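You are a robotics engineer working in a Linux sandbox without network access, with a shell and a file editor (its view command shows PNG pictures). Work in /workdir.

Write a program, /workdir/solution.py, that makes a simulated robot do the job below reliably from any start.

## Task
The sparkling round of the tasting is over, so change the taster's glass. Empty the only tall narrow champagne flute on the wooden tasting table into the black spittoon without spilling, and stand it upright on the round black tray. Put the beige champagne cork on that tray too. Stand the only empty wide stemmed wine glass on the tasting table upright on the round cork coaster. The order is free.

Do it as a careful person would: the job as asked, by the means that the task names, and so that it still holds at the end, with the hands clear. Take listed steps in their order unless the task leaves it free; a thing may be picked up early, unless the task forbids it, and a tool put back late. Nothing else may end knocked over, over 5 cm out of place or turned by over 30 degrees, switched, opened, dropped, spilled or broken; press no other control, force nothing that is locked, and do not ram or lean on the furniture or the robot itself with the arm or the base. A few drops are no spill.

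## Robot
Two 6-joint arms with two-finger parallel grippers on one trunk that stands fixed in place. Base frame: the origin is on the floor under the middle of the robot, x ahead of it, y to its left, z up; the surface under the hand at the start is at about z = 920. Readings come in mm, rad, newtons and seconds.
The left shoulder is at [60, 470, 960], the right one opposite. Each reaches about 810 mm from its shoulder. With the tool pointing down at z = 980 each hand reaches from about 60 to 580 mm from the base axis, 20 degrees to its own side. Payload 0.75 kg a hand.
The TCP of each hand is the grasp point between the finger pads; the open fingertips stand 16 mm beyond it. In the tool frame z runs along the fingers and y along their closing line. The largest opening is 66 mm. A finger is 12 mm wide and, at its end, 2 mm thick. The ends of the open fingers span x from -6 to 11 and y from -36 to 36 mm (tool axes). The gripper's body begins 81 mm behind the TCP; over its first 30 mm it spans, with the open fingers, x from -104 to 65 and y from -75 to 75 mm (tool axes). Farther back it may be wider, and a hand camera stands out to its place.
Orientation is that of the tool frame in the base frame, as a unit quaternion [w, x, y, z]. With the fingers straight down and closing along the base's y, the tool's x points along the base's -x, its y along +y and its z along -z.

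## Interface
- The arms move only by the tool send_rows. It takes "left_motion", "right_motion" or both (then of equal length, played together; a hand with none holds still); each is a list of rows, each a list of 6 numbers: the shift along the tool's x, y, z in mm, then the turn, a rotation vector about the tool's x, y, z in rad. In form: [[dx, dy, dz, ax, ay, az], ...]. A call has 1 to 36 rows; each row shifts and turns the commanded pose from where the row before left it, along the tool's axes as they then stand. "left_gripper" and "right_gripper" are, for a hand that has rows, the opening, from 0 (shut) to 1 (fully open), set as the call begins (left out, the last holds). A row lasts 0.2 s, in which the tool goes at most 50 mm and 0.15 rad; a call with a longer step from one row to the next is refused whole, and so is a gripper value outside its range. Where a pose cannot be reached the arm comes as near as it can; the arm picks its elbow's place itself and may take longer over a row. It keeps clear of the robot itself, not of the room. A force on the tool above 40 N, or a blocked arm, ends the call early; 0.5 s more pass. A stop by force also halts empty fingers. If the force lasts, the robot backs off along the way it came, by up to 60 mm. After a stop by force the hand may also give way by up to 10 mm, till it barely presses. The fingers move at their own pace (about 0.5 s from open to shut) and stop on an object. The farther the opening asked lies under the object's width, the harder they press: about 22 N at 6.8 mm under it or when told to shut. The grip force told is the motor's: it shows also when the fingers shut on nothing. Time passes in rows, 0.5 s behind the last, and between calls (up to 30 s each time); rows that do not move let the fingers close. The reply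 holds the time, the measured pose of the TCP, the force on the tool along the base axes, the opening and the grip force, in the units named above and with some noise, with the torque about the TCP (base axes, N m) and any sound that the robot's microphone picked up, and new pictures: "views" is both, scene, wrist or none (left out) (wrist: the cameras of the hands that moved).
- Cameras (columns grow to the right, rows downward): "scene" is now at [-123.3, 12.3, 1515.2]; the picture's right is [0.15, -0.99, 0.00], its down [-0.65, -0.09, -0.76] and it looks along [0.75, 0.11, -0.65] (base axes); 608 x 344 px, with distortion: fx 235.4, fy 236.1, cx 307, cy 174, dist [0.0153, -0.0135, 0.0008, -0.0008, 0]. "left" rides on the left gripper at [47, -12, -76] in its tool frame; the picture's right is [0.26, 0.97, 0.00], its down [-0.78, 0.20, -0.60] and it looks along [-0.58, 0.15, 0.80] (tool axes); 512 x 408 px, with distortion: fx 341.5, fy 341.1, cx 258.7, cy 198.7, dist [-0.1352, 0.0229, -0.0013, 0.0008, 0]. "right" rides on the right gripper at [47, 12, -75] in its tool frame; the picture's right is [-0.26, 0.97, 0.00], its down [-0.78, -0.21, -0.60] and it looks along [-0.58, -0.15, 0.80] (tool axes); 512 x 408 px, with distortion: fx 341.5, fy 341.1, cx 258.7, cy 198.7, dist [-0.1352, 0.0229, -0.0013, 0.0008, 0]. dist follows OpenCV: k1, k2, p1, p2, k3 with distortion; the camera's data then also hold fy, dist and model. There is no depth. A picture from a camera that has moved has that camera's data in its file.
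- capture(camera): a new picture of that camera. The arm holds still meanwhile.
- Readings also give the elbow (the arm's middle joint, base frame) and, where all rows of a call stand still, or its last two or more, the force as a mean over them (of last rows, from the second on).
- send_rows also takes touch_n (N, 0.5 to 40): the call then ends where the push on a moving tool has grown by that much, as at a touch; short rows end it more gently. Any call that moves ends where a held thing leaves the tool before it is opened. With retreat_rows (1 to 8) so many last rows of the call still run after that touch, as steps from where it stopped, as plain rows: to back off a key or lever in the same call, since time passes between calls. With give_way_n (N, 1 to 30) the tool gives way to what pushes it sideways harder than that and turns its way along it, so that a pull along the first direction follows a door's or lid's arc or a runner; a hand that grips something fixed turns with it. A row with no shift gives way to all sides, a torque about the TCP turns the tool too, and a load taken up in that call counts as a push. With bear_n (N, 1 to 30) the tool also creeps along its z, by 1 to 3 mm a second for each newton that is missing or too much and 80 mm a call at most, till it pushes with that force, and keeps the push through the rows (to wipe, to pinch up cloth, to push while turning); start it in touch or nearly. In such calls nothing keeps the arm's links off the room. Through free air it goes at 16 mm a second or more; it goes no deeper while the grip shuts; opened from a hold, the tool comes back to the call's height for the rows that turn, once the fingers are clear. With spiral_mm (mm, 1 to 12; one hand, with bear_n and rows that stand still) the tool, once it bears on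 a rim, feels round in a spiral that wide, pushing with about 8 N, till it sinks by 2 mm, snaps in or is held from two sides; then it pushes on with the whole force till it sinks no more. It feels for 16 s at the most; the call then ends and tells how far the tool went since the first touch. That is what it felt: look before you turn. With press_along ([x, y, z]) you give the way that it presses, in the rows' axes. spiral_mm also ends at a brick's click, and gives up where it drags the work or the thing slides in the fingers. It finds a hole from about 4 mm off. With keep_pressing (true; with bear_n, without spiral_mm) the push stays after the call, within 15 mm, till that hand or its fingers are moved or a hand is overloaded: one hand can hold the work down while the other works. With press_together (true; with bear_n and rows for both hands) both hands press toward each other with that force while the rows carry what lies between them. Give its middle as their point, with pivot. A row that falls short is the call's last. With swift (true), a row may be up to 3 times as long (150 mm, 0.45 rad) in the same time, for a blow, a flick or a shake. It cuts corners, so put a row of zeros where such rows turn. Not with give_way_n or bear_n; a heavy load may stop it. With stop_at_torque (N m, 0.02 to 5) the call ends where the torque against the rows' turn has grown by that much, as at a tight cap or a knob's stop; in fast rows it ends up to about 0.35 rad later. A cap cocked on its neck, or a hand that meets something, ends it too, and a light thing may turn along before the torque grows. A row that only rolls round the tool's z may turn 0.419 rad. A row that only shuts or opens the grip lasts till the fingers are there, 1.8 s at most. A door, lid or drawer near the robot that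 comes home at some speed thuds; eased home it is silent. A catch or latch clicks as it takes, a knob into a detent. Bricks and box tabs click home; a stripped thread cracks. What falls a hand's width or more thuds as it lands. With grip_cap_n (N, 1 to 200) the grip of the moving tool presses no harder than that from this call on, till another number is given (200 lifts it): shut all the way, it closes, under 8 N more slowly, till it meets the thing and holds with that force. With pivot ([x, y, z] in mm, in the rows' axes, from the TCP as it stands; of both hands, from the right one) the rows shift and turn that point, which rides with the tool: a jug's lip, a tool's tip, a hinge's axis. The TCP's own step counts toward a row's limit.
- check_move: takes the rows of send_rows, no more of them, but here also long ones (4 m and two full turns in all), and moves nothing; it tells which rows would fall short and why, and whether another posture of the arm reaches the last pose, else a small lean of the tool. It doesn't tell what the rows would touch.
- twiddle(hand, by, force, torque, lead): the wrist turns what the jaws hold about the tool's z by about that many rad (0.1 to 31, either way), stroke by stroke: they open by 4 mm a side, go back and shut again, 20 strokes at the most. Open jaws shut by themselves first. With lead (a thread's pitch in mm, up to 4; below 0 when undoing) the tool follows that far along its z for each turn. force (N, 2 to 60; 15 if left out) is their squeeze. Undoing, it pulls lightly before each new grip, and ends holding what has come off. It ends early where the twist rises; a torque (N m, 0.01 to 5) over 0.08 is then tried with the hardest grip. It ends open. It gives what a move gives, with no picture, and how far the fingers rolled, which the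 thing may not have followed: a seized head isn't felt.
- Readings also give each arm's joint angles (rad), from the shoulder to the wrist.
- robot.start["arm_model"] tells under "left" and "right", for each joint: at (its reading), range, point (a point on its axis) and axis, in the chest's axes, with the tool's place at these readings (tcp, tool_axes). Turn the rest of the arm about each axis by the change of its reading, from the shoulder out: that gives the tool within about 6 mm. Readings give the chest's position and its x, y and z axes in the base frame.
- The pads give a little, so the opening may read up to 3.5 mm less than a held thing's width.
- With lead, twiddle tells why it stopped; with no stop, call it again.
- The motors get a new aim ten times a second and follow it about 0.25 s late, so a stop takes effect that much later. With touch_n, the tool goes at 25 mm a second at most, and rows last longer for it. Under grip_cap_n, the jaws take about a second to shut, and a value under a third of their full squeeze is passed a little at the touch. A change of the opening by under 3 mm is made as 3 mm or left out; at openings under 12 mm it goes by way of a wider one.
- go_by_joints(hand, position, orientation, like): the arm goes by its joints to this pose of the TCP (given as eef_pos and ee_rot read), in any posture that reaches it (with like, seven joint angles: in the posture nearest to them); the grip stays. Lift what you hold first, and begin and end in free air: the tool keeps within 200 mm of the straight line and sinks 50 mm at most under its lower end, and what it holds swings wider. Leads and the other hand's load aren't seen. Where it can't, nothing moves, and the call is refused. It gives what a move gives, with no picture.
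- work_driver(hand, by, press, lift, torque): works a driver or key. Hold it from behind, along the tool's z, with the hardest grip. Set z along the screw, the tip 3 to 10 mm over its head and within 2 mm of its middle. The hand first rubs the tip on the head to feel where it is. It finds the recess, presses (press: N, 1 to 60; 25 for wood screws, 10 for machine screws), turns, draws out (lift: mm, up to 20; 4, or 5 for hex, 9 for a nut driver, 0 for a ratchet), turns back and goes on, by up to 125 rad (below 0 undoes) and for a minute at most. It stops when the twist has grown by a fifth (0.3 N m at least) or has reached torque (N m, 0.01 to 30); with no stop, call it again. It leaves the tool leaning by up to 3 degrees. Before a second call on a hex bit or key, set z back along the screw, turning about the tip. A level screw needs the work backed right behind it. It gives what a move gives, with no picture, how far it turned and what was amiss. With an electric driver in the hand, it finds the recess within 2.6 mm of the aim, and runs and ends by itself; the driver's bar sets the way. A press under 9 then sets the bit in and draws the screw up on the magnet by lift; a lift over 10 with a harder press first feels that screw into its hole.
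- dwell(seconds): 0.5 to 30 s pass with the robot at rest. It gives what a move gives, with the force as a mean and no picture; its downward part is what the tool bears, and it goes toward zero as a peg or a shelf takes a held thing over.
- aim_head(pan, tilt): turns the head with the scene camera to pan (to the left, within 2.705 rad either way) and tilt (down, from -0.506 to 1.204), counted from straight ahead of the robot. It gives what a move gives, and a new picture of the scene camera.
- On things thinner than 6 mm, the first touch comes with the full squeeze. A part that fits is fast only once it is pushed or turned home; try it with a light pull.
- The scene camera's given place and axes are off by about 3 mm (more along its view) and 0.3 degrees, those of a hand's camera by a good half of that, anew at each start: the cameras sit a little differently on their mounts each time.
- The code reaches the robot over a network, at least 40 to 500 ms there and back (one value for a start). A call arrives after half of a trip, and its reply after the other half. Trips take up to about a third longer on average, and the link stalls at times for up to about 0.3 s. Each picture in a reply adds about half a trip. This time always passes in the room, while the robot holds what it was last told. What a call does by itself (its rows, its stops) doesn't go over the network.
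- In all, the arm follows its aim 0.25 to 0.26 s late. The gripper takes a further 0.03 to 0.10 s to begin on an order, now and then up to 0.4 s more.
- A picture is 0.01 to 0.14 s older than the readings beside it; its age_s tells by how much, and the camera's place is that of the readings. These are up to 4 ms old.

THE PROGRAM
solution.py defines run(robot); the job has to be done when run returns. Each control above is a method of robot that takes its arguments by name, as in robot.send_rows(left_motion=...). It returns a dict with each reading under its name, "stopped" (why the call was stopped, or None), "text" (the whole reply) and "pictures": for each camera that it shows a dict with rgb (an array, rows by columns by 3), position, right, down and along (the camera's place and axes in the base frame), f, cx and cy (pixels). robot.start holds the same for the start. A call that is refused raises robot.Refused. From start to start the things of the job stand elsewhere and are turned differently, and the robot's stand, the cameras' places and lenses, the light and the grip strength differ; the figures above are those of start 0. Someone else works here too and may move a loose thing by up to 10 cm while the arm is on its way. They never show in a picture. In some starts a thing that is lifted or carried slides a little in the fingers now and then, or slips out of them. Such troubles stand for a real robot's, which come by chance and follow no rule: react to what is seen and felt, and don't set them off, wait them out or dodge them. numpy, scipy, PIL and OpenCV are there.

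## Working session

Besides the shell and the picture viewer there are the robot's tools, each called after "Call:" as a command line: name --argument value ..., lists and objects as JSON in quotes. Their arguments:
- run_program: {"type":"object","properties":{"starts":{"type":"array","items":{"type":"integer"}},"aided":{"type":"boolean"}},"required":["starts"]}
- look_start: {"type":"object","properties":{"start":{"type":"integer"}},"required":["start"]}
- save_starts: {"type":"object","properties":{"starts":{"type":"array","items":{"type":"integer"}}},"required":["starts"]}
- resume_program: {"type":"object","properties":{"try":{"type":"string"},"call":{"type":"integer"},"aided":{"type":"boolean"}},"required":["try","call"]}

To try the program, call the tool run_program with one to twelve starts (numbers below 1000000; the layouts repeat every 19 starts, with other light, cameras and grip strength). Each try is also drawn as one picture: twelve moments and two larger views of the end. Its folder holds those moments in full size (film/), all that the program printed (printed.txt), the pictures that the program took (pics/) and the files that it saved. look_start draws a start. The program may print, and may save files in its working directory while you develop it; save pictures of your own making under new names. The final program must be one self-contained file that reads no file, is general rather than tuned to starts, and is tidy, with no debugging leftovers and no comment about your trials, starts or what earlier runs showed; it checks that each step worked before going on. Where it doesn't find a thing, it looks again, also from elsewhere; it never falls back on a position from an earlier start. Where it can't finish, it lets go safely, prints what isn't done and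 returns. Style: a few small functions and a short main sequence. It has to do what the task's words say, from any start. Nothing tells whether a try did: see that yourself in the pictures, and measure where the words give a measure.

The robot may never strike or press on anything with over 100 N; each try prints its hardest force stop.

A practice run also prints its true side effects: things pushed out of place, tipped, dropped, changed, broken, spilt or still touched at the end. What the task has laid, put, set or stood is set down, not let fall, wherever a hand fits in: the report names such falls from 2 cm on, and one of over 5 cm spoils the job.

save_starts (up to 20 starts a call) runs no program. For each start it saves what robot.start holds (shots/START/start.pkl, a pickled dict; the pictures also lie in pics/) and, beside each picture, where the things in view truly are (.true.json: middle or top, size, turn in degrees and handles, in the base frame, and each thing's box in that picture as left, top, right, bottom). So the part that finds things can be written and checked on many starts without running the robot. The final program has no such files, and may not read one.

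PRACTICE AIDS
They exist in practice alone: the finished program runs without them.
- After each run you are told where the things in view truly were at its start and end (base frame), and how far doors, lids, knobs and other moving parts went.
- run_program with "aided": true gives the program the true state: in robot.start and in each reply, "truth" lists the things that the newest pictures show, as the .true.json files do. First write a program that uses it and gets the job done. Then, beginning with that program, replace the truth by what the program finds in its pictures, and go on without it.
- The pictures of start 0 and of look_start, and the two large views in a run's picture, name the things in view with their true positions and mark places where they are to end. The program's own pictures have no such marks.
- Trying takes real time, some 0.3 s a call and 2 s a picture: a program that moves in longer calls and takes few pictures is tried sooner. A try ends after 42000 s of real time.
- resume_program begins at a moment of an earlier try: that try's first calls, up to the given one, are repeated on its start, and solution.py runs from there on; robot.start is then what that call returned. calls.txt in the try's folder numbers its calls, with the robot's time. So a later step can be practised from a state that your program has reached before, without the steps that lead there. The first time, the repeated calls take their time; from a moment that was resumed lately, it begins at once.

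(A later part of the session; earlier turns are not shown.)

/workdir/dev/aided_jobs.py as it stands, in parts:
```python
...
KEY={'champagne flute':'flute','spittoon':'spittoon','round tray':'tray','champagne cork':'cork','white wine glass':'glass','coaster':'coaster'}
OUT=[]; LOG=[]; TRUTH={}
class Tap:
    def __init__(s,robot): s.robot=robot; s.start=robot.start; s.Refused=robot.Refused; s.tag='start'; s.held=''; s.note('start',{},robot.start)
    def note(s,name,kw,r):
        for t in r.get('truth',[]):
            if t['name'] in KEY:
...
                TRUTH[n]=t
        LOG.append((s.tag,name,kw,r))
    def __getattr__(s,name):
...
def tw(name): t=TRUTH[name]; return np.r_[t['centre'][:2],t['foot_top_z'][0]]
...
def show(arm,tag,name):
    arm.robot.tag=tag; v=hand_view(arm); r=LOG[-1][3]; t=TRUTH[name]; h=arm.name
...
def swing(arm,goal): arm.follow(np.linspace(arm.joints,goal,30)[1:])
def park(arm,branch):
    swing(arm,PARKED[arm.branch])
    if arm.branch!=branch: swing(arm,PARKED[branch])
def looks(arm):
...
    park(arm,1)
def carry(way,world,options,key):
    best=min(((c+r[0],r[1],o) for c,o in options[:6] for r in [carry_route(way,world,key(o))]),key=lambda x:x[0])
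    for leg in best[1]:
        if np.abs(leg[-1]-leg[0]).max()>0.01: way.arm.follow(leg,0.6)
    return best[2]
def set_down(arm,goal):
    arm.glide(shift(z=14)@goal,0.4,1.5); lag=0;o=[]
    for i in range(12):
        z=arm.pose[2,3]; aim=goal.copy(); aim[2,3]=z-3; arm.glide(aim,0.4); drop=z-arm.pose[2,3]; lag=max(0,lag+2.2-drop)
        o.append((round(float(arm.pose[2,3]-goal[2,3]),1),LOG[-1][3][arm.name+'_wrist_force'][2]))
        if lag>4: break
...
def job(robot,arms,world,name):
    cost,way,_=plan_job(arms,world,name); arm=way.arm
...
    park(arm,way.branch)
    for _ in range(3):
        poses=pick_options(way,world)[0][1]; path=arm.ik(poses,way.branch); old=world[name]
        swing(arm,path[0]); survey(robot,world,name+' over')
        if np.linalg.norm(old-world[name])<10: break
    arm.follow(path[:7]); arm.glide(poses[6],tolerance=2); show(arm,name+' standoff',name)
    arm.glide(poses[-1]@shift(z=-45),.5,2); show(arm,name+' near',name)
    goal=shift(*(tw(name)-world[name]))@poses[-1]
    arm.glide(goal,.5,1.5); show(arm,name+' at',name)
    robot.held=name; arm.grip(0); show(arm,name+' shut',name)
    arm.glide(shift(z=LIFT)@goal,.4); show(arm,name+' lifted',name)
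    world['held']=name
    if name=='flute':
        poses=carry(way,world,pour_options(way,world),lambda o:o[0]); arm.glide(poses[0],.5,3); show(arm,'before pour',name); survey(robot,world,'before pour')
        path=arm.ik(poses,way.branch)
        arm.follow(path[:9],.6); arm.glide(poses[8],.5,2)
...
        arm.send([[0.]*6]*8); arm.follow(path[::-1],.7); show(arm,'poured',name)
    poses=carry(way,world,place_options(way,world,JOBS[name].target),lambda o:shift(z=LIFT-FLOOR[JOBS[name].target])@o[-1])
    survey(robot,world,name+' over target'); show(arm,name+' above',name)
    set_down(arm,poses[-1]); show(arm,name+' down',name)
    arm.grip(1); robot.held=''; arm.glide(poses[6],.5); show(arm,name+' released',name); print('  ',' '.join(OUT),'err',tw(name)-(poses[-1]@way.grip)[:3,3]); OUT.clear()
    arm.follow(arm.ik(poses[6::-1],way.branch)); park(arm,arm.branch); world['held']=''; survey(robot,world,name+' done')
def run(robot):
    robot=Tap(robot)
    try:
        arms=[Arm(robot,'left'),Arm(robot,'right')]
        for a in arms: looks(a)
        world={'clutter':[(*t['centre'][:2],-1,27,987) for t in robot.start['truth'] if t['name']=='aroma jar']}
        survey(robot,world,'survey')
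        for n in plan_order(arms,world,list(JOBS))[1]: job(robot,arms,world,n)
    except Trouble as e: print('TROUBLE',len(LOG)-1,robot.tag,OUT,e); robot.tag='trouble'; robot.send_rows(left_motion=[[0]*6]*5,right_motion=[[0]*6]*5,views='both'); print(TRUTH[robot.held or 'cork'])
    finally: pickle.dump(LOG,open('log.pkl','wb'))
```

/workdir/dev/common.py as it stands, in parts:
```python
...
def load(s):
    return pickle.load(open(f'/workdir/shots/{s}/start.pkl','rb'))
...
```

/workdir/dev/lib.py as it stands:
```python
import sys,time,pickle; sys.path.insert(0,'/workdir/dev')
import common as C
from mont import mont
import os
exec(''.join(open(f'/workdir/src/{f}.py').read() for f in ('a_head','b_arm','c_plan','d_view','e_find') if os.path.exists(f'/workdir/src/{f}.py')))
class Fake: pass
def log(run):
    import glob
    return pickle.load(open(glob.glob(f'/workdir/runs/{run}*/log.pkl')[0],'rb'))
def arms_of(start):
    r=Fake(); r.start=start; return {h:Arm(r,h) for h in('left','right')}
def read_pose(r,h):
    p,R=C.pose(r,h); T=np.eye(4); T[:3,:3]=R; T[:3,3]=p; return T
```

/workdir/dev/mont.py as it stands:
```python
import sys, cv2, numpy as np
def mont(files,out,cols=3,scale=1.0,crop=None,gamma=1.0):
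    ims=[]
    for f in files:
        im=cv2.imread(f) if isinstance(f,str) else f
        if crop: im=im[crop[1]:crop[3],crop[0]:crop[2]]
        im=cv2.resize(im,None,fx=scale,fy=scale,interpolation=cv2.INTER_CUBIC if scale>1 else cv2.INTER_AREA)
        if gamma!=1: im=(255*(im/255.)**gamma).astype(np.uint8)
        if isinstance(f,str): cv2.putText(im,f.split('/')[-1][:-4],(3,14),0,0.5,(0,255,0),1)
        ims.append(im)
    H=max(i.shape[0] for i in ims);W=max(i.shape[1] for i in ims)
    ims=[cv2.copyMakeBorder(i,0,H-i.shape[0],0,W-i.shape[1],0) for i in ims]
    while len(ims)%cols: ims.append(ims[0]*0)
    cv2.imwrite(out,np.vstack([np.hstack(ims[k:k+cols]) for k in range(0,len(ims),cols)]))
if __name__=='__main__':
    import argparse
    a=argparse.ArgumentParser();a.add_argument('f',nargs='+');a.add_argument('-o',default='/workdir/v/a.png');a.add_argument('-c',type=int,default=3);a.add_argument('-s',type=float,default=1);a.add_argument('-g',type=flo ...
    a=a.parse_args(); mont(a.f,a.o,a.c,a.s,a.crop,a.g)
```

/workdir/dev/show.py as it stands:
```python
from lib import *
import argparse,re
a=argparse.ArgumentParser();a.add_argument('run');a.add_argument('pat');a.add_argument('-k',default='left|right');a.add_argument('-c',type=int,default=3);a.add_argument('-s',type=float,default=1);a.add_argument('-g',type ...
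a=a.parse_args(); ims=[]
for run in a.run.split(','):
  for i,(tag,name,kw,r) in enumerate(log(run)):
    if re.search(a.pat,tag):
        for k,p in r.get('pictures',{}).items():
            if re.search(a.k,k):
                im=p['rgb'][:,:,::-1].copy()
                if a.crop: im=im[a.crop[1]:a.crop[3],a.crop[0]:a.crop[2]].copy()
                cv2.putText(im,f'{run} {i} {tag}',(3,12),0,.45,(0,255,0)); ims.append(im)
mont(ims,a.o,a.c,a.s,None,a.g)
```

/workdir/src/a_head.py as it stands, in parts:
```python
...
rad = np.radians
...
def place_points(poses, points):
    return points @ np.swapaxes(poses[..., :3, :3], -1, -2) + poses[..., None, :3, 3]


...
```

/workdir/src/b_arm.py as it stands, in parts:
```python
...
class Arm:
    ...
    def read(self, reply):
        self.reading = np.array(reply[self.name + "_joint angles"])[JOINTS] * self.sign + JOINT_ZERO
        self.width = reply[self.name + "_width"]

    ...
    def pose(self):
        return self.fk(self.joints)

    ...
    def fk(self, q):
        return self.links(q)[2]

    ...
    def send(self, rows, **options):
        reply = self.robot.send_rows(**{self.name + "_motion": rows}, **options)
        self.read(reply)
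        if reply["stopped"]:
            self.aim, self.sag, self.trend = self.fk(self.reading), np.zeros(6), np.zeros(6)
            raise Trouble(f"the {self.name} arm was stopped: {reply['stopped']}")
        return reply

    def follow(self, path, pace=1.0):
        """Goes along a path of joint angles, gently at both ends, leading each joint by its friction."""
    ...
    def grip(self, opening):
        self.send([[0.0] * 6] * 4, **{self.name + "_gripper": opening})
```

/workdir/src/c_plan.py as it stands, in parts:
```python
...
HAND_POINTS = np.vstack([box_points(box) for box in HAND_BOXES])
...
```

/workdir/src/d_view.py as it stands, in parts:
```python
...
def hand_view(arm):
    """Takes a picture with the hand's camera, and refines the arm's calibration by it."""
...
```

View /workdir/v/a.png

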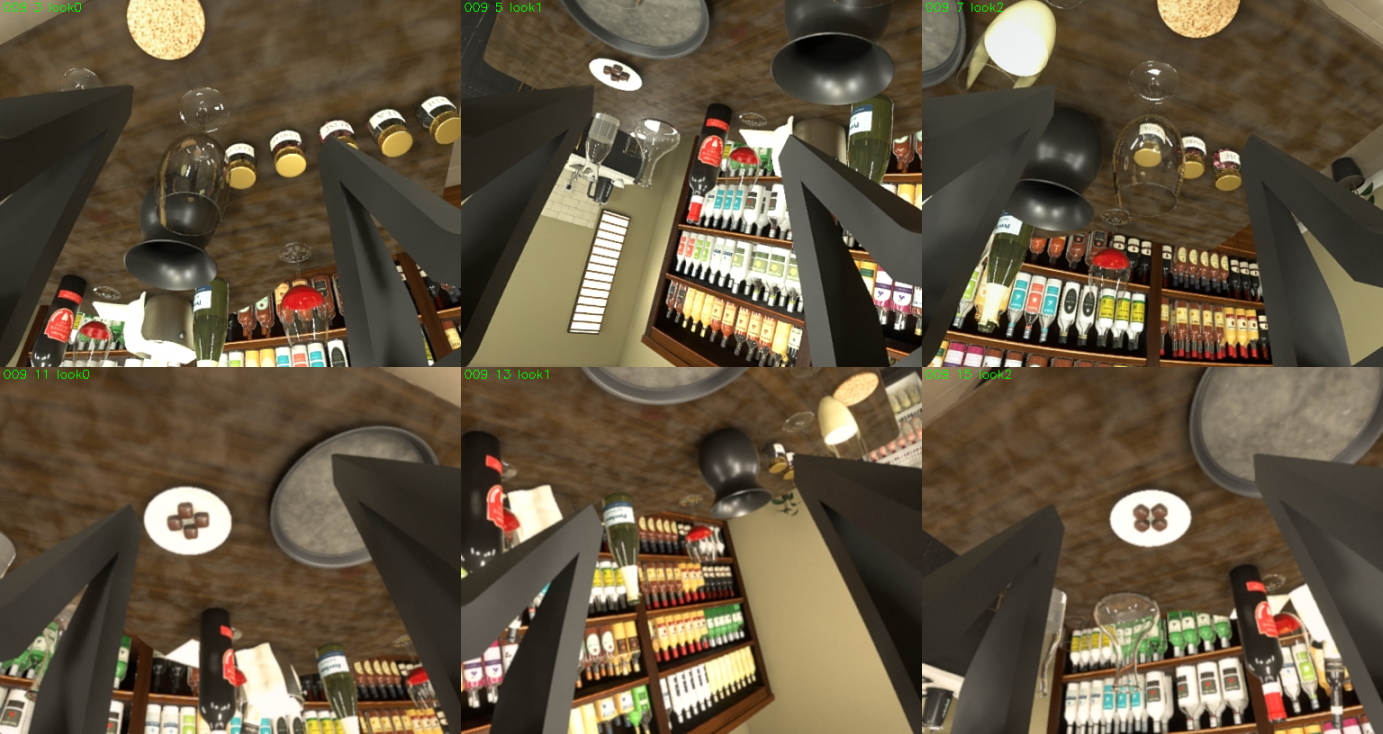

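View /workdir/v/b.png

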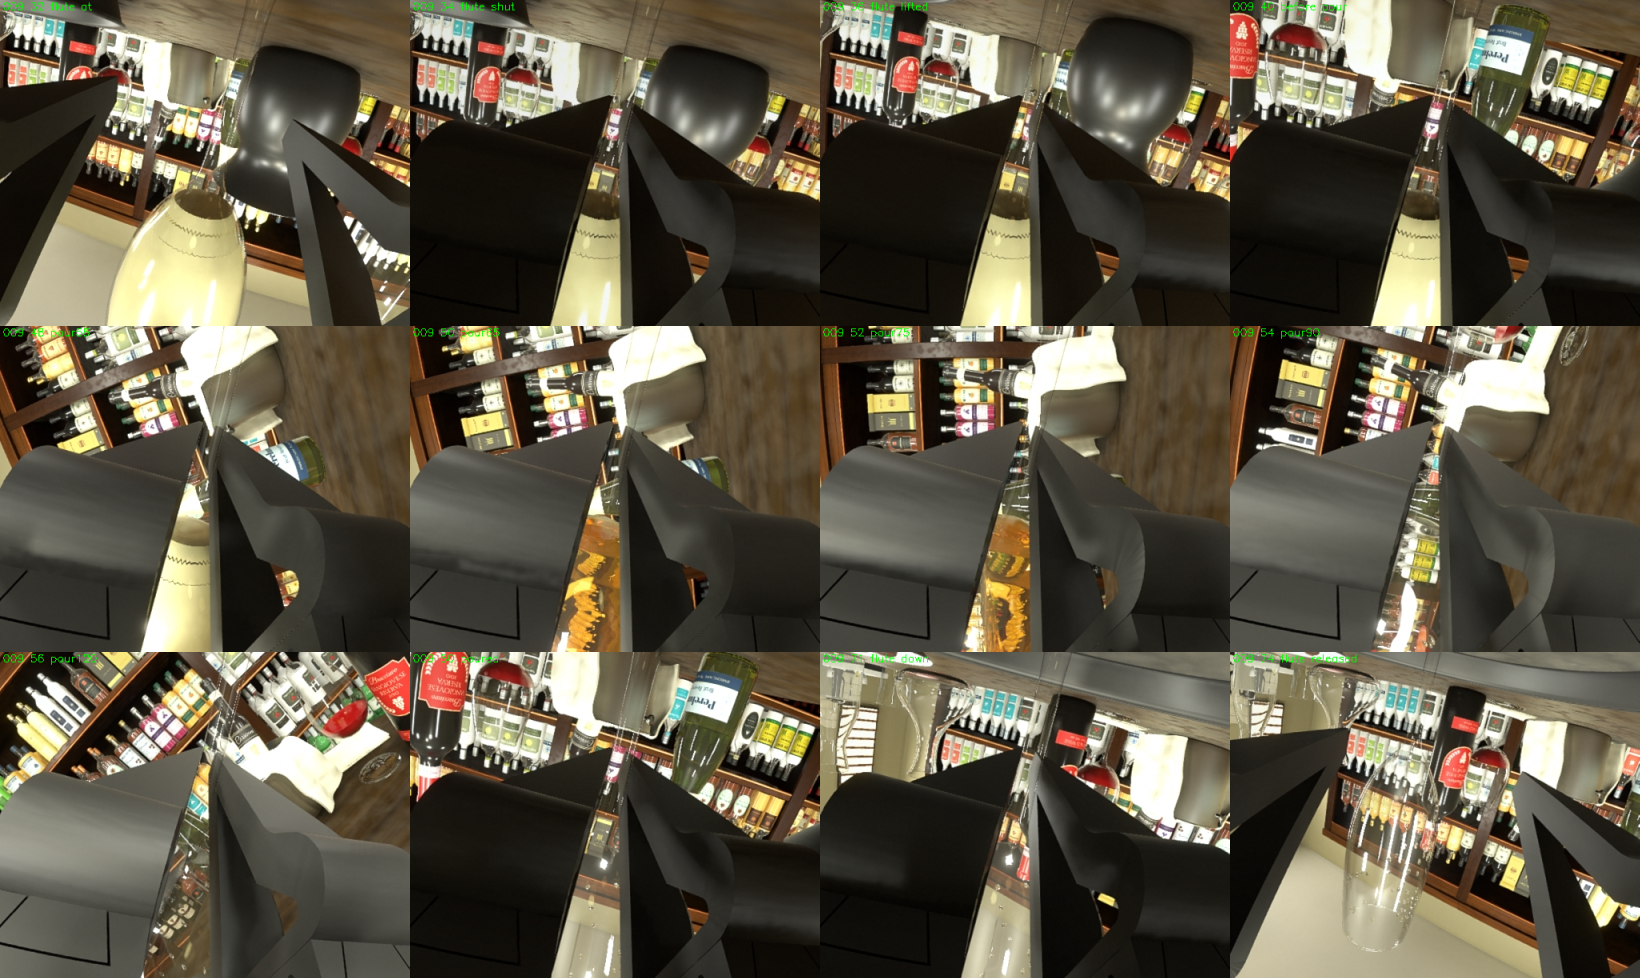

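View /workdir/v/c.png

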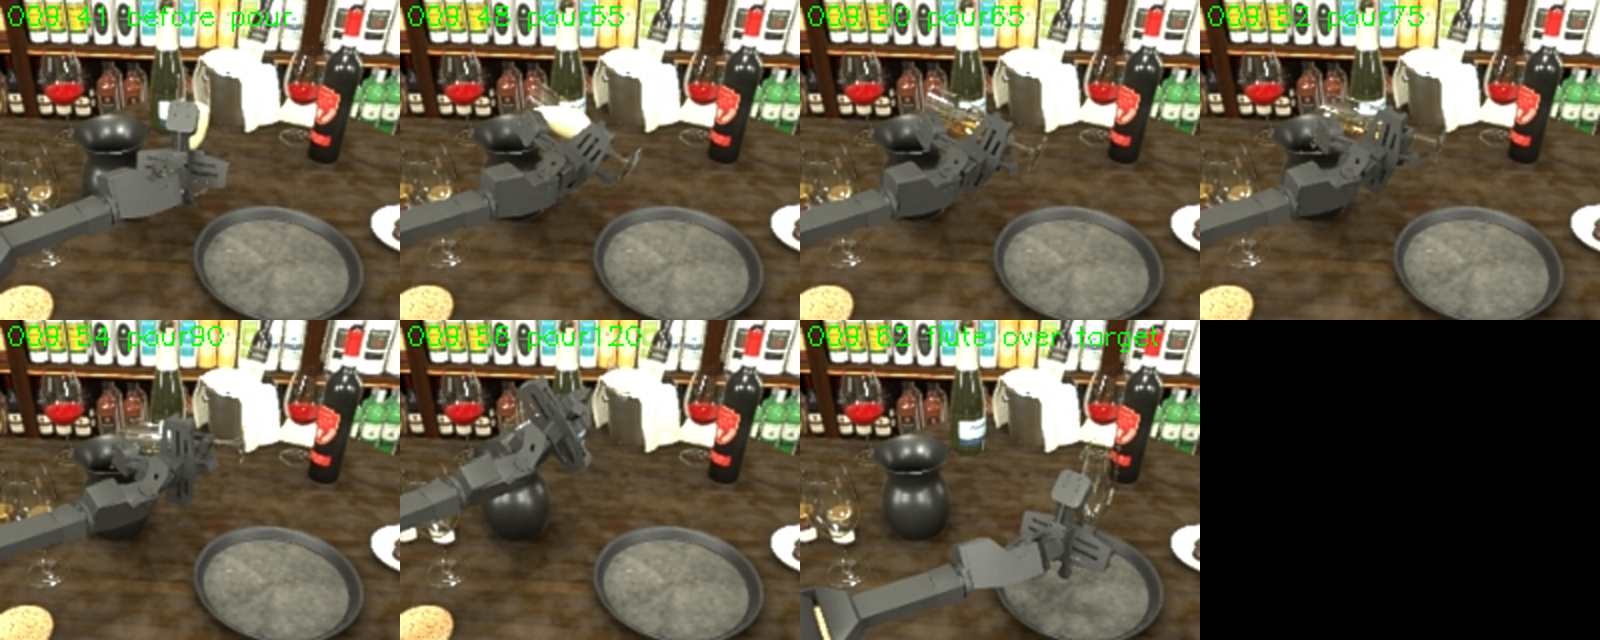

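```bash
cd /workdir/src; python - <<'E'
s=open('../dev/aided_jobs.py').read()
old=s[s.index("def looks(arm):"):s.index("def carry(")]
s=s.replace(old,'''def looks(arm):
    s=arm.side; park(arm,1)
    for i,q in enumerate(((-15,-128,100,0,55,160),(-50,-120,95,0,50,160),(-60,-100,68,35,95,-45))):
        swing(arm,rad(q)*[s,1,1,s,1,s]); arm.robot.tag=f'look{i}'; hand_view(arm)
    park(arm,1)
''')
s=s.replace("""            if t['name'] in KEY: TRUTH[KEY[t['name']]]=t
""","""            if t['name'] in KEY:
                n=KEY[t['name']]
                if n in TRUTH and n!=s.held and np.linalg.norm(np.subtract(t['centre'],TRUTH[n]['centre']))>8: print('EVENT',len(LOG),s.tag,n,TRUTH[n]['centre'],t['centre'],t['tilt'])
                TRUTH[n]=t
""").replace("s.tag='start';","s.tag='start'; s.held='';")
s=s.replace("""    print(len(LOG)-1,tag,r['clock'],'tcp',arm.pose[:3,3],'true',tw(name),'tilt',t['tilt'],'w',arm.width,r[h+'_grip_force'],'F',r[h+'_wrist_force'],'off',np.degrees(arm.offset),'sag',arm.sag*1e3)""",
"""    if tag.split()[-1] in('at','lifted','poured','above','down'): OUT.append(f"{tag.split()[-1]} {(np.linalg.inv(arm.pose)@np.r_[t['centre'],1])[:3].round()} t{t['tilt']} w{arm.width}")""")
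s=s.replace("LOG=[];","OUT=[]; LOG=[];").replace("    print('   carry cost %.2f'%best[0])\n","").replace("    print('   down',o)\n","    OUT.append(f'z {o[-1][0]}/{tw(arm.robot.held)[2]}')\n")
s=s.replace("; print('   flip',arm.joints*57.3,arm.sag*1e3)","")
s=s.replace("    arm.grip(0);","    robot.held=name; arm.grip(0);").replace("    arm.grip(1); arm.glide","    arm.grip(1); robot.held=''; arm.glide")
s=s.replace("print('   wanted',(poses[-1]@way.grip)[:3,3])","print('  ',' '.join(OUT),'err',tw(name)-(poses[-1]@way.grip)[:3,3]); OUT.clear()")
old=s[s.index("        for a,b in ((9,12)"):s.index("        arm.send([[0.]*6]*8)")]
s=s.replace(old,"        arm.follow(path[9:],.3)\n")
s=s.replace("print('TROUBLE',e); print(LOG[-1][3]['text'][:400])","print('TROUBLE',len(LOG)-1,robot.tag,OUT,e); robot.tag='trouble'; robot.send_rows(left_motion=[[0]*6]*5,right_motion=[[0]*6]*5,views='both'); print(TRUTH[robot.held or 'cork'])")
s=s.replace("    print('==',name,arm.name,way.branch,way.side,'%.2f'%cost)","    OUT.append(f'{name} {arm.name[0]}{way.branch}')")
s=s.replace("""        if n in world and np.linalg.norm(tw(n)[:2]-world[n][:2])>12 and not n in world.get('held',''): print('   moved',n,world[n],tw(n))\n""","")
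open('../dev/aided_jobs.py','w').write(s)
s=open('b_arm.py').read()
s=s[:s.index('    def flip_wrist')].rstrip()+'\n\n\n'
open('b_arm.py','w').write(s)
E
cat a_head.py b_arm.py c_plan.py d_view.py ../dev/aided_jobs.py > ../solution.py; cd ..; python - <<'E'
import sys; sys.path.insert(0,'/workdir/dev')
from lib import *
a=arms_of(C.load(0))['left']
for q in ((-15,-128,100,0,55,160),(-50,-120,95,0,50,160),(-60,-100,68,35,95,-45)):
    T=a.fk(rad(q)); print(T[:3,3],T[:3,2],place_points(T,HAND_POINTS)[:,2].min())
E
```

```text
[ 306.07  404.06 1251.1 ] [ 0.86 -0.23 -0.45] 1193.4789619878904
[ 252.97  240.03 1267.18] [ 0.58 -0.69 -0.42] 1205.3999870089883
[ 295.47  290.71 1272.58] [ 0.67 -0.02 -0.74] 1252.8415642429275
```

Call:
run_program --starts '[1,2,3,4]' --aided true

```text
start 1: the program ran to its end; ended at 360 s after 149 calls; force stops 0; side effects: none; picture: runs/010_start1/film.png
truly, at the start (base frame, mm): champagne flute middle [395.0, 118.0, 1028.0], turned -114.0 degrees; spittoon middle [612.0, 205.0, 1003.0], turned 174.0 degrees; round tray middle [560.0, -107.0, 932.0], turned -9.0 degrees; champagne cork middle [305.0, 75.0, 944.0], turned -68.0 degrees; white wine glass middle [459.0, 271.0, 1026.0], turned -1.0 degrees; coaster middle [349.0, 230.0, 923.0], turned -90.0 degrees; jar lid middle [582.0, 489.0, 981.0], turned -94.0 degrees; jar lid middle [579.0, 411.0, 981.0], turned -87.0 degrees; jar lid middle [585.0, 567.0, 981.0], turned -92.0 degrees; aroma jar middle [582.0, 489.0, 952.0], turned -94.0 degrees; aroma jar middle [579.0, 411.0, 952.0], turned -87.0 degrees; jar lid middle [581.0, 333.0, 981.0], turned -96.0 degrees; aroma jar middle [585.0, 567.0, 952.0], turned -92.0 degrees; dark chocolate middle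 [578.0, -379.0, 933.0], turned -157.0 degrees; jar lid middle [583.0, 645.0, 981.0], turned -101.0 degrees; aroma jar middle [581.0, 333.0, 952.0], turned -96.0 degrees
truly, at the end (base frame, mm): champagne flute middle [494.0, -77.0, 1032.0], turned -136.0 degrees; spittoon middle [612.0, 205.0, 1003.0], turned 174.0 degrees; round tray middle [560.0, -107.0, 932.0], turned -10.0 degrees; white wine glass middle [342.0, 228.0, 1032.0], turned -23.0 degrees; coaster middle [354.0, 230.0, 923.0], turned -90.0 degrees; jar lid middle [582.0, 489.0, 981.0], turned -94.0 degrees; jar lid middle [579.0, 411.0, 981.0], turned -87.0 degrees; jar lid middle [585.0, 567.0, 981.0], turned -92.0 degrees; jar lid middle [581.0, 333.0, 981.0], turned -96.0 degrees; aroma jar middle [582.0, 489.0, 952.0], turned -94.0 degrees; aroma jar middle [579.0, 411.0, 952.0], turned -87.0 degrees; jar lid middle [583.0, 645.0, 981.0], turned -101.0 degrees; aroma jar middle [585.0, 567.0, 952.0], turned -92.0 degrees; dark chocolate middle [578.0, -379.0, 933.0], turned -157.0 degrees; aroma jar middle [581.0, 333.0, 952.0], turned -96.0 degrees; dark chocolate middle [608.0, -391.0, 933.0], turned -66.0 degrees
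truly, parts that move: right table drawer slides from 0 (shut) to 340 (open) mm: 0 at the start, 0 to 0 on the way, 0 at the end; left table drawer slides from 0 (shut) to 340 (open) mm: 0 at the start, 0 to 0 on the way, 0 at the end
   cork r1 at [2. 1. 6.] t0 w66.0 lifted [ 3. -1.  5.] t1 w26.5 above [ 2. -2.  5.] t2 w26.5 z 4.5/933.0 down [ 4. -3.  6.] t1 w26.5 err [ 4. -2.  0.]
   flute l-1 at [-43.   0. -12.] t0 w66.0 lifted [-31.  -7. -11.] t1 w7.1 poured [-37.  -4.  -6.] t3 w6.8 above [-37.  -7.  -4.] t4 w6.8 z 7.7/924.0 down [-39.  -7.  -5.] t2 w6.8 err [-1.  -7.5  0. ]
   glass l1 at [-36.  -1.  -6.] t0 w65.6 lifted [-25.  -1.   3.] t12 w7.1 above [-25.  -1.   3.] t11 w7.1 z 14.5/924.0 down [-25.  -1.  -1.] t6 w7.1 err [-7. -2.  0.]

start 2: the program ran to its end; ended at 328 s after 155 calls; force stops 0; side effects: none; picture: runs/010_start2/film.png
truly, at the start (base frame, mm): champagne flute middle [433.0, 197.0, 1028.0], turned -79.0 degrees; spittoon middle [635.0, 204.0, 1003.0], turned 22.0 degrees; round tray middle [403.0, -58.0, 932.0], turned 2.0 degrees; champagne cork middle [306.0, 169.0, 944.0], turned 172.0 degrees; white wine glass middle [424.0, 407.0, 1026.0], turned -33.0 degrees; coaster middle [287.0, 273.0, 923.0], turned -160.0 degrees; jar lid middle [560.0, 433.0, 981.0], turned -87.0 degrees; jar lid middle [564.0, 511.0, 981.0], turned -94.0 degrees; jar lid middle [562.0, 355.0, 981.0], turned -96.0 degrees; aroma jar middle [560.0, 433.0, 952.0], turned -87.0 degrees; jar lid middle [566.0, 589.0, 981.0], turned -92.0 degrees; aroma jar middle [564.0, 511.0, 952.0], turned -94.0 degrees; aroma jar middle [562.0, 355.0, 952.0], turned -96.0 degrees; aroma jar middle [566.0, 589.0, 952.0], turned -92.0 degrees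; dark chocolate middle [559.0, -357.0, 933.0], turned -157.0 degrees; jar lid middle [564.0, 667.0, 981.0], turned -101.0 degrees
truly, at the end (base frame, mm): champagne flute middle [333.0, -26.0, 1033.0], turned -110.0 degrees; spittoon middle [635.0, 204.0, 1003.0], turned 22.0 degrees; round tray middle [403.0, -58.0, 932.0], turned 2.0 degrees; champagne cork middle [438.0, -64.0, 948.0], turned 159.0 degrees; white wine glass middle [290.0, 267.0, 1032.0], turned -52.0 degrees; coaster middle [288.0, 272.0, 923.0], turned -160.0 degrees; jar lid middle [560.0, 433.0, 981.0], turned -87.0 degrees; jar lid middle [564.0, 511.0, 981.0], turned -94.0 degrees; jar lid middle [562.0, 355.0, 981.0], turned -96.0 degrees; jar lid middle [566.0, 589.0, 981.0], turned -92.0 degrees; aroma jar middle [560.0, 433.0, 952.0], turned -87.0 degrees; aroma jar middle [564.0, 511.0, 952.0], turned -94.0 degrees; aroma jar middle [562.0, 355.0, 952.0], turned -96.0 degrees; aroma jar middle [566.0, 589.0, 952.0], turned -92.0 degrees; dark chocolate middle [559.0, -357.0, 933.0], turned -157.0 degrees; jar lid middle [564.0, 667.0, 981.0], turned -101.0 degrees
truly, parts that move: right table drawer slides from 0 (shut) to 340 (open) mm: 0 at the start, 0 to 0 on the way, 0 at the end; left table drawer slides from 0 (shut) to 340 (open) mm: 0 at the start, 0 to 0 on the way, 0 at the end
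   cork l1 at [ 6. -0. 10.] t0 w65.9 lifted [ 7. -7.  9.] t3 w29.1 above [ 8. -9. 10.] t4 w29.1 z 7.8/930.0 down [ 8. -9.  9.] t3 w29.0 err [-5. -6.  0.]
   flute l-1 at [-43.  -0. -12.] t0 w65.9 lifted [-41.  -9. -15.] t2 w5.6 poured [-39.  -6. -17.] t2 w4.9 above [-41.  -6. -14.] t2 w4.9 z 1.9/924.0 down [-40.  -6. -14.] t1 w4.8 err [-5.  -5.5  0. ]
   glass l1 at [-35.   0.  -5.] t0 w65.8 lifted [-36.  -5.  -6.] t1 w7.1 above [-35.  -6.  -5.] t1 w7.1 z 0.6/926.0 down [-35.  -6.  -4.] t0 w7.1 err [ 3. -6.  0.]

start 3: the program ran to its end; ended at 305 s after 155 calls; force stops 0; side effects: none; picture: runs/010_start3/film.png
truly, at the start (base frame, mm): champagne flute middle [337.0, 57.0, 1028.0], turned -59.0 degrees; spittoon middle [505.0, 25.0, 1003.0], turned 87.0 degrees; round tray middle [496.0, -255.0, 932.0], turned 91.0 degrees; champagne cork middle [361.0, -44.0, 944.0], turned -69.0 degrees; white wine glass middle [425.0, 258.0, 1026.0], turned -173.0 degrees; coaster middle [290.0, 190.0, 923.0], turned 61.0 degrees; jar lid middle [564.0, 498.0, 981.0], turned -101.0 degrees; jar lid middle [566.0, 420.0, 981.0], turned -92.0 degrees; aroma jar middle [564.0, 498.0, 952.0], turned -101.0 degrees; jar lid middle [564.0, 342.0, 981.0], turned -94.0 degrees; aroma jar middle [566.0, 420.0, 952.0], turned -92.0 degrees; dark chocolate middle [559.0, -526.0, 933.0], turned -157.0 degrees; dark chocolate middle [571.0, -496.0, 933.0], turned 109.0 degrees; aroma jar middle [564.0, 342.0, 952.0], turned -94.0 degrees; small dish middle [580.0, -517.0, 930.0], turned -90.0 degrees; dark chocolate middle [589.0, -538.0, 933.0], turned -66.0 degrees
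truly, at the end (base frame, mm): champagne flute middle [537.0, -255.0, 1032.0], turned -81.0 degrees; spittoon middle [505.0, 25.0, 1003.0], turned 87.0 degrees; round tray middle [496.0, -255.0, 932.0], turned 91.0 degrees; champagne cork middle [418.0, -257.0, 948.0], turned -111.0 degrees; white wine glass middle [289.0, 188.0, 1032.0], turned 167.0 degrees; coaster middle [290.0, 190.0, 923.0], turned 61.0 degrees; jar lid middle [564.0, 498.0, 981.0], turned -101.0 degrees; jar lid middle [566.0, 420.0, 981.0], turned -92.0 degrees; jar lid middle [564.0, 342.0, 981.0], turned -94.0 degrees; dark chocolate middle [559.0, -526.0, 933.0], turned -157.0 degrees; aroma jar middle [564.0, 498.0, 952.0], turned -101.0 degrees; dark chocolate middle [571.0, -496.0, 933.0], turned 109.0 degrees; aroma jar middle [566.0, 420.0, 952.0], turned -92.0 degrees; small dish middle [580.0, -517.0, 930.0], turned -90.0 degrees; dark chocolate middle [589.0, -538.0, 933.0], turned -66.0 degrees; dark chocolate middle [601.0, -508.0, 933.0], turned 23.0 degrees
truly, parts that move: right table drawer slides from 0 (shut) to 340 (open) mm: 0 at the start, 0 to 0 on the way, 0 at the end; left table drawer slides from 0 (shut) to 340 (open) mm: 0 at the start, 0 to 0 on the way, 0 at the end
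   flute r1 at [-44.  -1. -12.] t0 w65.9 lifted [-42.   4. -13.] t1 w7.0 poured [-46.   4. -14.] t1 w6.8 above [-47.   1. -13.] t1 w6.8 z -3.8/924.0 down [-46.  -1. -12.] t0 w6.8 err [1. 0. 0.]
   glass l1 at [-34.   0.  -5.] t0 w65.9 lifted [-34.  -1.  -6.] t0 w5.1 above [-34.  -0.  -6.] t1 w5.1 z 1.8/926.0 down [-33.  -1.  -6.] t0 w5.1 err [-1. -2.  0.]
   cork r1 at [6. 1. 9.] t0 w65.9 lifted [6. 2. 8.] t6 w27.9 above [6. 0. 8.] t4 w27.7 z -1.6/923.0 down [ 7. -0.  6.] t6 w27.6 err [-3. -2.  0.]

start 4: the program ran to its end; ended at 355 s after 163 calls; force stops 0; side effects: none; picture: runs/010_start4/film.png
truly, at the start (base frame, mm): champagne flute middle [368.0, 220.0, 1028.0], turned -20.0 degrees; spittoon middle [687.0, 243.0, 1003.0], turned -88.0 degrees; round tray middle [515.0, -79.0, 932.0], turned -167.0 degrees; champagne cork middle [296.0, 41.0, 944.0], turned 164.0 degrees; white wine glass middle [495.0, 214.0, 1026.0], turned -99.0 degrees; coaster middle [292.0, 384.0, 923.0], turned 135.0 degrees; jar lid middle [560.0, 440.0, 981.0], turned -87.0 degrees; jar lid middle [564.0, 518.0, 981.0], turned -94.0 degrees; jar lid middle [562.0, 362.0, 981.0], turned -96.0 degrees; aroma jar middle [560.0, 440.0, 952.0], turned -87.0 degrees; aroma jar middle [564.0, 518.0, 952.0], turned -94.0 degrees; jar lid middle [566.0, 596.0, 981.0], turned -92.0 degrees; aroma jar middle [562.0, 362.0, 952.0], turned -96.0 degrees; tumbler middle [570.0, -580.0, 966.0], turned -90.0 degrees; aroma jar middle [566.0, 596.0, 952.0], turned -92.0 degrees; dark chocolate middle [559.0, -350.0, 933.0], turned -157.0 degrees
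truly, at the end (base frame, mm): champagne flute middle [470.0, -146.0, 1032.0], turned -30.0 degrees; spittoon middle [687.0, 243.0, 1003.0], turned -88.0 degrees; round tray middle [513.0, -81.0, 932.0], turned -166.0 degrees; champagne cork middle [477.0, -18.0, 948.0], turned 154.0 degrees; white wine glass middle [292.0, 389.0, 1032.0], turned -59.0 degrees; coaster middle [292.0, 384.0, 923.0], turned 134.0 degrees; jar lid middle [560.0, 440.0, 981.0], turned -87.0 degrees; jar lid middle [564.0, 518.0, 981.0], turned -94.0 degrees; jar lid middle [562.0, 362.0, 981.0], turned -96.0 degrees; jar lid middle [566.0, 596.0, 981.0], turned -92.0 degrees; aroma jar middle [560.0, 440.0, 952.0], turned -87.0 degrees; aroma jar middle [564.0, 518.0, 952.0], turned -94.0 degrees; tumbler middle [570.0, -580.0, 966.0], turned -90.0 degrees; aroma jar middle [562.0, 362.0, 952.0], turned -96.0 degrees; aroma jar middle [566.0, 596.0, 952.0], turned -92.0 degrees; jar lid middle [564.0, 674.0, 981.0], turned -101.0 degrees
truly, parts that move: left table drawer slides from 0 (shut) to 340 (open) mm: 0 at the start, 0 to 0 on the way, 0 at the end; right table drawer slides from 0 (shut) to 340 (open) mm: 0 at the start, 0 to 0 on the way, 0 at the end
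   flute l-1 at [-41.  -1. -12.] t0 w66.1 lifted [-41.  -5. -12.] t1 w7.0 poured [-39.  -3. -14.] t2 w6.7 above [-42.  -5. -13.] t2 w6.7 z 0.8/924.0 down [-42.  -5. -13.] t0 w6.5 err [-5.5 -0.   0. ]
   glass l1 at [-35.   1.  -5.] t0 w66.1 lifted [-35.   3.  -5.] t2 w7.2 above [-37.   4.  -2.] t2 w7.2 z -0.5/926.0 down [-37.   4.  -2.] t0 w7.2 err [0. 5. 0.]
   cork l1 at [ 4. -3.  8.] t0 w65.5 lifted [ 2. -1. 10.] t6 w27.4 above [ 2. -1.  9.] t6 w27.4 z -2.3/923.0 down [ 1. -1. 10.] t4 w27.4 err [-0.5 -4.   0. ]
```

```bash
cd /workdir; cat >> dev/lib.py <<'E'
KEY={'champagne flute':'flute','spittoon':'spittoon','round tray':'tray','champagne cork':'cork','white wine glass':'glass','coaster':'coaster'}
def truths(r): return {KEY[t['name']]:t for t in r.get('truth',[]) if t['name'] in KEY}
E
cat > dev/held.py <<'E'
from lib import *
L=log(sys.argv[1]); 
for i,(tag,name,kw,r) in enumerate(L):
    for h in('left','right'):
        if h+'_motion' in kw and r[h+'_width']<50:
            M=read_pose(r,h); T=truths(r)
            n=min(('flute','glass','cork'),key=lambda n:np.linalg.norm(T[n]['centre']-M[:3,3]) if n in T else 1e9)
            if n in T: t=T[n]; print(i,tag,len(kw[h+'_motion']),r['clock'],n,'tcp',M[:3,3].round(1),'rel',(np.linalg.inv(M)@np.r_[t['centre'],1])[:3].round(),'tilt',t['tilt'],'foot',t['foot_top_z'][0],'w',r[h+'_width'],r[h+'_grip_force'],'Fz',r[h+'_wrist_force'][2],r['stopped'] or '')
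E
python dev/held.py 010_start1; python dev/show.py 010_start1 'glass (at|shut|lifted|above|down|released)|flute (shut|lifted)' -c 4 -s 0.8
```

```text
37 cork at 4 101.3 cork tcp [305.4  72.9 949. ] rel [ 3. -1.  4.] tilt 1 foot 920.0 w 26.9 32.7 Fz 0.8 
38 cork shut 1 102.4 cork tcp [305.7  72.8 949. ] rel [ 3. -1.  4.] tilt 1 foot 920.0 w 26.9 33.0 Fz 0.7 
39 cork shut 7 105.1 cork tcp [303.5  76.1 996.4] rel [ 4. -1.  3.] tilt 1 foot 967.0 w 26.5 32.6 Fz -7.3 
40 cork lifted 1 106.2 cork tcp [303.6  76.1 997.2] rel [ 3. -1.  3.] tilt 1 foot 968.0 w 26.5 32.7 Fz -7.0 
41 cork lifted 4 108.5 cork tcp [ 303.2   75.9 1024.1] rel [ 3. -1.  3.] tilt 1 foot 995.0 w 26.5 32.6 Fz -8.7 
42 cork lifted 29 115.3 cork tcp [ 601.9 -111.7 1037.9] rel [ 4. -0.  3.] tilt 2 foot 1009.0 w 26.5 32.6 Fz -7.1 
43 cork lifted 5 117.2 cork tcp [ 600.1 -106.4  999.5] rel [ 3. -1.  3.] tilt 2 foot 971.0 w 26.5 32.8 Fz 5.5 
45 cork above 1 119.9 cork tcp [ 600.  -106.4  997.9] rel [ 3. -1.  2.] tilt 2 foot 969.0 w 26.5 32.8 Fz 4.2 
46 cork above 5 122.1 cork tcp [ 602.5 -112.7  973.3] rel [ 3. -0.  3.] tilt 1 foot 945.0 w 26.5 32.6 Fz 6.1 
47 cork above 3 123.6 cork tcp [ 599.5 -106.3  973.3] rel [ 3. -1.  3.] tilt 1 foot 945.0 w 26.5 32.8 Fz -4.7 
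48 cork above 3 125.1 cork tcp [ 602.4 -111.2  964.9] rel [ 3. -1.  3.] tilt 1 foot 936.0 w 26.5 33.3 Fz 0.7 
49 cork above 3 126.7 cork tcp [ 598.6 -106.1  968.9] rel [ 3. -1.  2.] tilt 1 foot 940.0 w 26.5 33.1 Fz -9.3 
50 cork above 3 128.2 cork tcp [ 602.7 -110.2  966.8] rel [ 4. -1.  3.] tilt 1 foot 938.0 w 26.5 33.1 Fz -0.3 
51 cork above 3 129.7 cork tcp [ 599.  -106.2  963.2] rel [ 4. -1.  2.] tilt 2 foot 934.0 w 26.5 33.1 Fz 0.7 
52 cork above 3 131.2 cork tcp [ 600.8 -111.3  960.9] rel [ 4. -1.  3.] tilt 1 foot 932.0 w 26.5 32.9 Fz 2.1 
53 cork above 3 132.8 cork tcp [ 599.1 -107.5  962. ] rel [ 3. -1.  3.] tilt 2 foot 933.0 w 26.5 33.0 Fz 3.1 
54 cork above 3 134.4 cork tcp [ 600.8 -109.7  962.2] rel [ 3. -1.  3.] tilt 1 foot 933.0 w 26.5 33.1 Fz -2.7 
55 cork down 1 135.5 cork tcp [ 601.6 -109.2  963.4] rel [ 3. -1.  3.] tilt 1 foot 934.0 w 26.5 32.7 Fz -3.1 
73 flute at 4 180.4 flute tcp [392.4 119.5 977.1] rel [-50.  -6. -14.] tilt 0 foot 920.0 w 6.8 32.8 Fz 1.7 
74 flute shut 1 181.5 flute tcp [392.5 119.4 977.1] rel [-50.  -6. -14.] tilt 0 foot 920.0 w 6.8 33.2 Fz 2.4 
75 flute shut 7 184.1 flute tcp [ 386.4  113.3 1012. ] rel [-39.  -4. -11.] tilt 1 foot 942.0 w 7.1 32.7 Fz -11.1 
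76 flute lifted 1 185.2 flute tcp [ 386.3  113.  1012.7] rel [-38.  -4. -10.] tilt 1 foot 943.0 w 7.1 33.3 Fz -11.7 
77 flute lifted 3 187.2 flute tcp [ 386.   113.3 1021.3] rel [-39.  -4. -10.] tilt 2 foot 951.0 w 7.1 33.3 Fz -12.3 
78 flute lifted 21 192.3 flute tcp [ 604.1   66.5 1056.8] rel [-36.  -3.  -6.] tilt 3 foot 982.0 w 7.1 33.0 Fz -5.2 
79 flute lifted 3 193.8 flute tcp [ 601.3   56.5 1051.6] rel [-36.  -2.  -5.] tilt 4 foot 977.0 w 7.1 33.2 Fz -4.2 
80 flute lifted 3 195.6 flute tcp [ 605.6   62.9 1047.9] rel [-36.  -2.  -5.] tilt 3 foot 973.0 w 6.8 33.1 Fz -2.2 
81 flute lifted 3 197.2 flute tcp [ 599.6   58.7 1042.9] rel [-37.  -2.  -5.] tilt 5 foot 968.0 w 6.8 33.2 Fz -8.9 
82 flute lifted 3 198.7 flute tcp [ 605.    61.9 1048.4] rel [-36.  -2.  -6.] tilt 3 foot 974.0 w 6.8 32.5 Fz -9.5 
83 before pour 1 199.8 flute tcp [ 605.3   62.  1049.6] rel [-36.  -2.  -6.] tilt 3 foot 975.0 w 6.8 32.9 Fz -8.6 
85 before pour 18 206.2 flute tcp [ 605.3   68.7 1078.6] rel [-33.  -5.  -4.] tilt 40 foot 996.0 w 6.8 33.3 Fz -3.8 
86 before pour 3 207.8 flute tcp [ 604.3   68.2 1077.7] rel [-33.  -4.  -4.] tilt 40 foot 996.0 w 7.1 33.0 Fz -5.9 
87 before pour 36 216.0 flute tcp [ 598.7   30.8 1116.9] rel [-29.  -5.  -3.] tilt 79 foot 1064.0 w 6.8 33.0 Fz -6.5 
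88 before pour 36 224.2 flute tcp [ 605.    79.2 1203.6] rel [-26.  -2.  -3.] tilt 120 foot 1099.0 w 6.8 32.7 Fz 0.2 
89 before pour 8 226.7 flute tcp [ 604.8   80.1 1204.3] rel [-27.  -1.  -3.] tilt 120 foot 1099.0 w 6.8 32.6 Fz -0.8 
90 before pour 36 234.8 flute tcp [ 600.3   64.7 1082.9] rel [-40.  -3.  -7.] tilt 30 foot 1005.0 w 6.8 33.0 Fz -3.3 
91 before pour 10 237.7 flute tcp [ 600.7   62.  1063.6] rel [-42.  -2.  -8.] tilt 3 foot 995.0 w 6.8 33.3 Fz -3.8 
92 poured 1 238.9 flute tcp [ 600.9   61.7 1063.9] rel [-42.  -3.  -8.] tilt 3 foot 995.0 w 6.8 32.8 Fz -2.9 
93 poured 12 242.8 flute tcp [ 492.1  -69.2 1022.5] rel [-42.  -6.  -5.] tilt 3 foot 953.0 w 6.8 32.8 Fz 0.8 
95 flute above 1 245.6 flute tcp [ 491.9  -69.6 1022.1] rel [-41.  -5.  -5.] tilt 4 foot 953.0 w 6.8 33.2 Fz 1.6 
96 flute above 6 248.2 flute tcp [492.4 -70.3 998.8] rel [-42.  -6.  -6.] tilt 3 foot 930.0 w 6.8 33.5 Fz 2.7 
97 flute above 3 249.7 flute tcp [492.  -70.3 995.6] rel [-43.  -6.  -6.] tilt 3 foot 927.0 w 6.8 33.7 Fz 3.5 
98 flute above 3 251.2 flute tcp [491.6 -69.1 992.5] rel [-43.  -6.  -6.] tilt 3 foot 924.0 w 6.8 33.3 Fz 3.9 
99 flute above 3 252.7 flute tcp [491.9 -70.2 991.8] rel [-42.  -6.  -6.] tilt 3 foot 924.0 w 6.8 33.2 Fz 3.3 
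100 flute above 3 254.2 flute tcp [491.  -69.8 991.6] rel [-42.  -6.  -7.] tilt 2 foot 924.0 w 6.8 32.7 Fz 3.4 
101 flute above 3 255.7 flute tcp [492.9 -70.6 991.3] rel [-43.  -6.  -6.] tilt 2 foot 924.0 w 6.8 33.0 Fz 6.0 
102 flute down 1 256.9 flute tcp [493.  -70.6 991.2] rel [-43.  -6.  -6.] tilt 2 foot 924.0 w 6.8 33.1 Fz 7.2 
128 glass at 4 318.3 glass tcp [456.7 282.8 989.8] rel [-36. -10. -10.] tilt 1 foot 920.0 w 7.1 32.9 Fz -1.8 
129 glass shut 1 319.4 glass tcp [456.8 282.7 990. ] rel [-36. -10. -10.] tilt 0 foot 921.0 w 7.1 33.0 Fz -2.5 
130 glass shut 7 322.1 glass tcp [ 456.   278.6 1029.5] rel [-25. -10.  -1.] tilt 12 foot 939.0 w 7.1 32.7 Fz -10.4 
131 glass lifted 1 323.3 glass tcp [ 456.1  278.2 1030. ] rel [-26. -11.  -1.] tilt 12 foot 940.0 w 7.1 33.0 Fz -10.5 
132 glass lifted 3 325.4 glass tcp [ 456.   278.3 1032.8] rel [-26. -11.  -1.] tilt 12 foot 942.0 w 7.1 33.2 Fz -11.6 
133 glass lifted 9 328.1 glass tcp [ 346.8  242.9 1035.3] rel [-25. -11.  -0.] tilt 11 foot 945.0 w 7.1 33.5 Fz -5.5 
135 glass above 1 330.9 glass tcp [ 346.4  243.3 1035.2] rel [-25. -11.   0.] tilt 11 foot 945.0 w 7.1 32.9 Fz -5.8 
136 glass above 5 333.3 glass tcp [ 347.9  237.  1013.5] rel [-24. -11.   0.] tilt 11 foot 922.0 w 7.1 33.0 Fz 6.8 
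137 glass above 3 334.9 glass tcp [ 349.2  237.5 1013.6] rel [-24. -11.  -0.] tilt 11 foot 922.0 w 7.1 33.3 Fz 13.1 
138 glass above 3 336.4 glass tcp [ 348.8  239.4 1013.2] rel [-24. -11.  -1.] tilt 11 foot 922.0 w 7.1 33.1 Fz 14.3 
139 glass above 3 337.9 glass tcp [ 347.2  239.5 1012.3] rel [-25. -11.  -2.] tilt 9 foot 923.0 w 7.1 32.6 Fz 17.1 
140 glass above 3 339.4 glass tcp [ 347.4  240.  1011.8] rel [-24. -11.  -3.] tilt 8 foot 923.0 w 7.1 32.8 Fz 20.5 
141 glass above 3 340.9 glass tcp [ 348.2  239.8 1010.3] rel [-26. -11.  -4.] tilt 8 foot 923.0 w 7.1 33.2 Fz 21.9 
142 glass above 3 342.4 glass tcp [ 348.2  240.4 1009.9] rel [-26. -11.  -4.] tilt 7 foot 924.0 w 7.1 32.7 Fz 27.1 
143 glass down 1 343.5 glass tcp [ 348.5  240.2 1009.2] rel [-26. -11.  -4.] tilt 6 foot 924.0 w 7.1 33.1 Fz 26.2 
```

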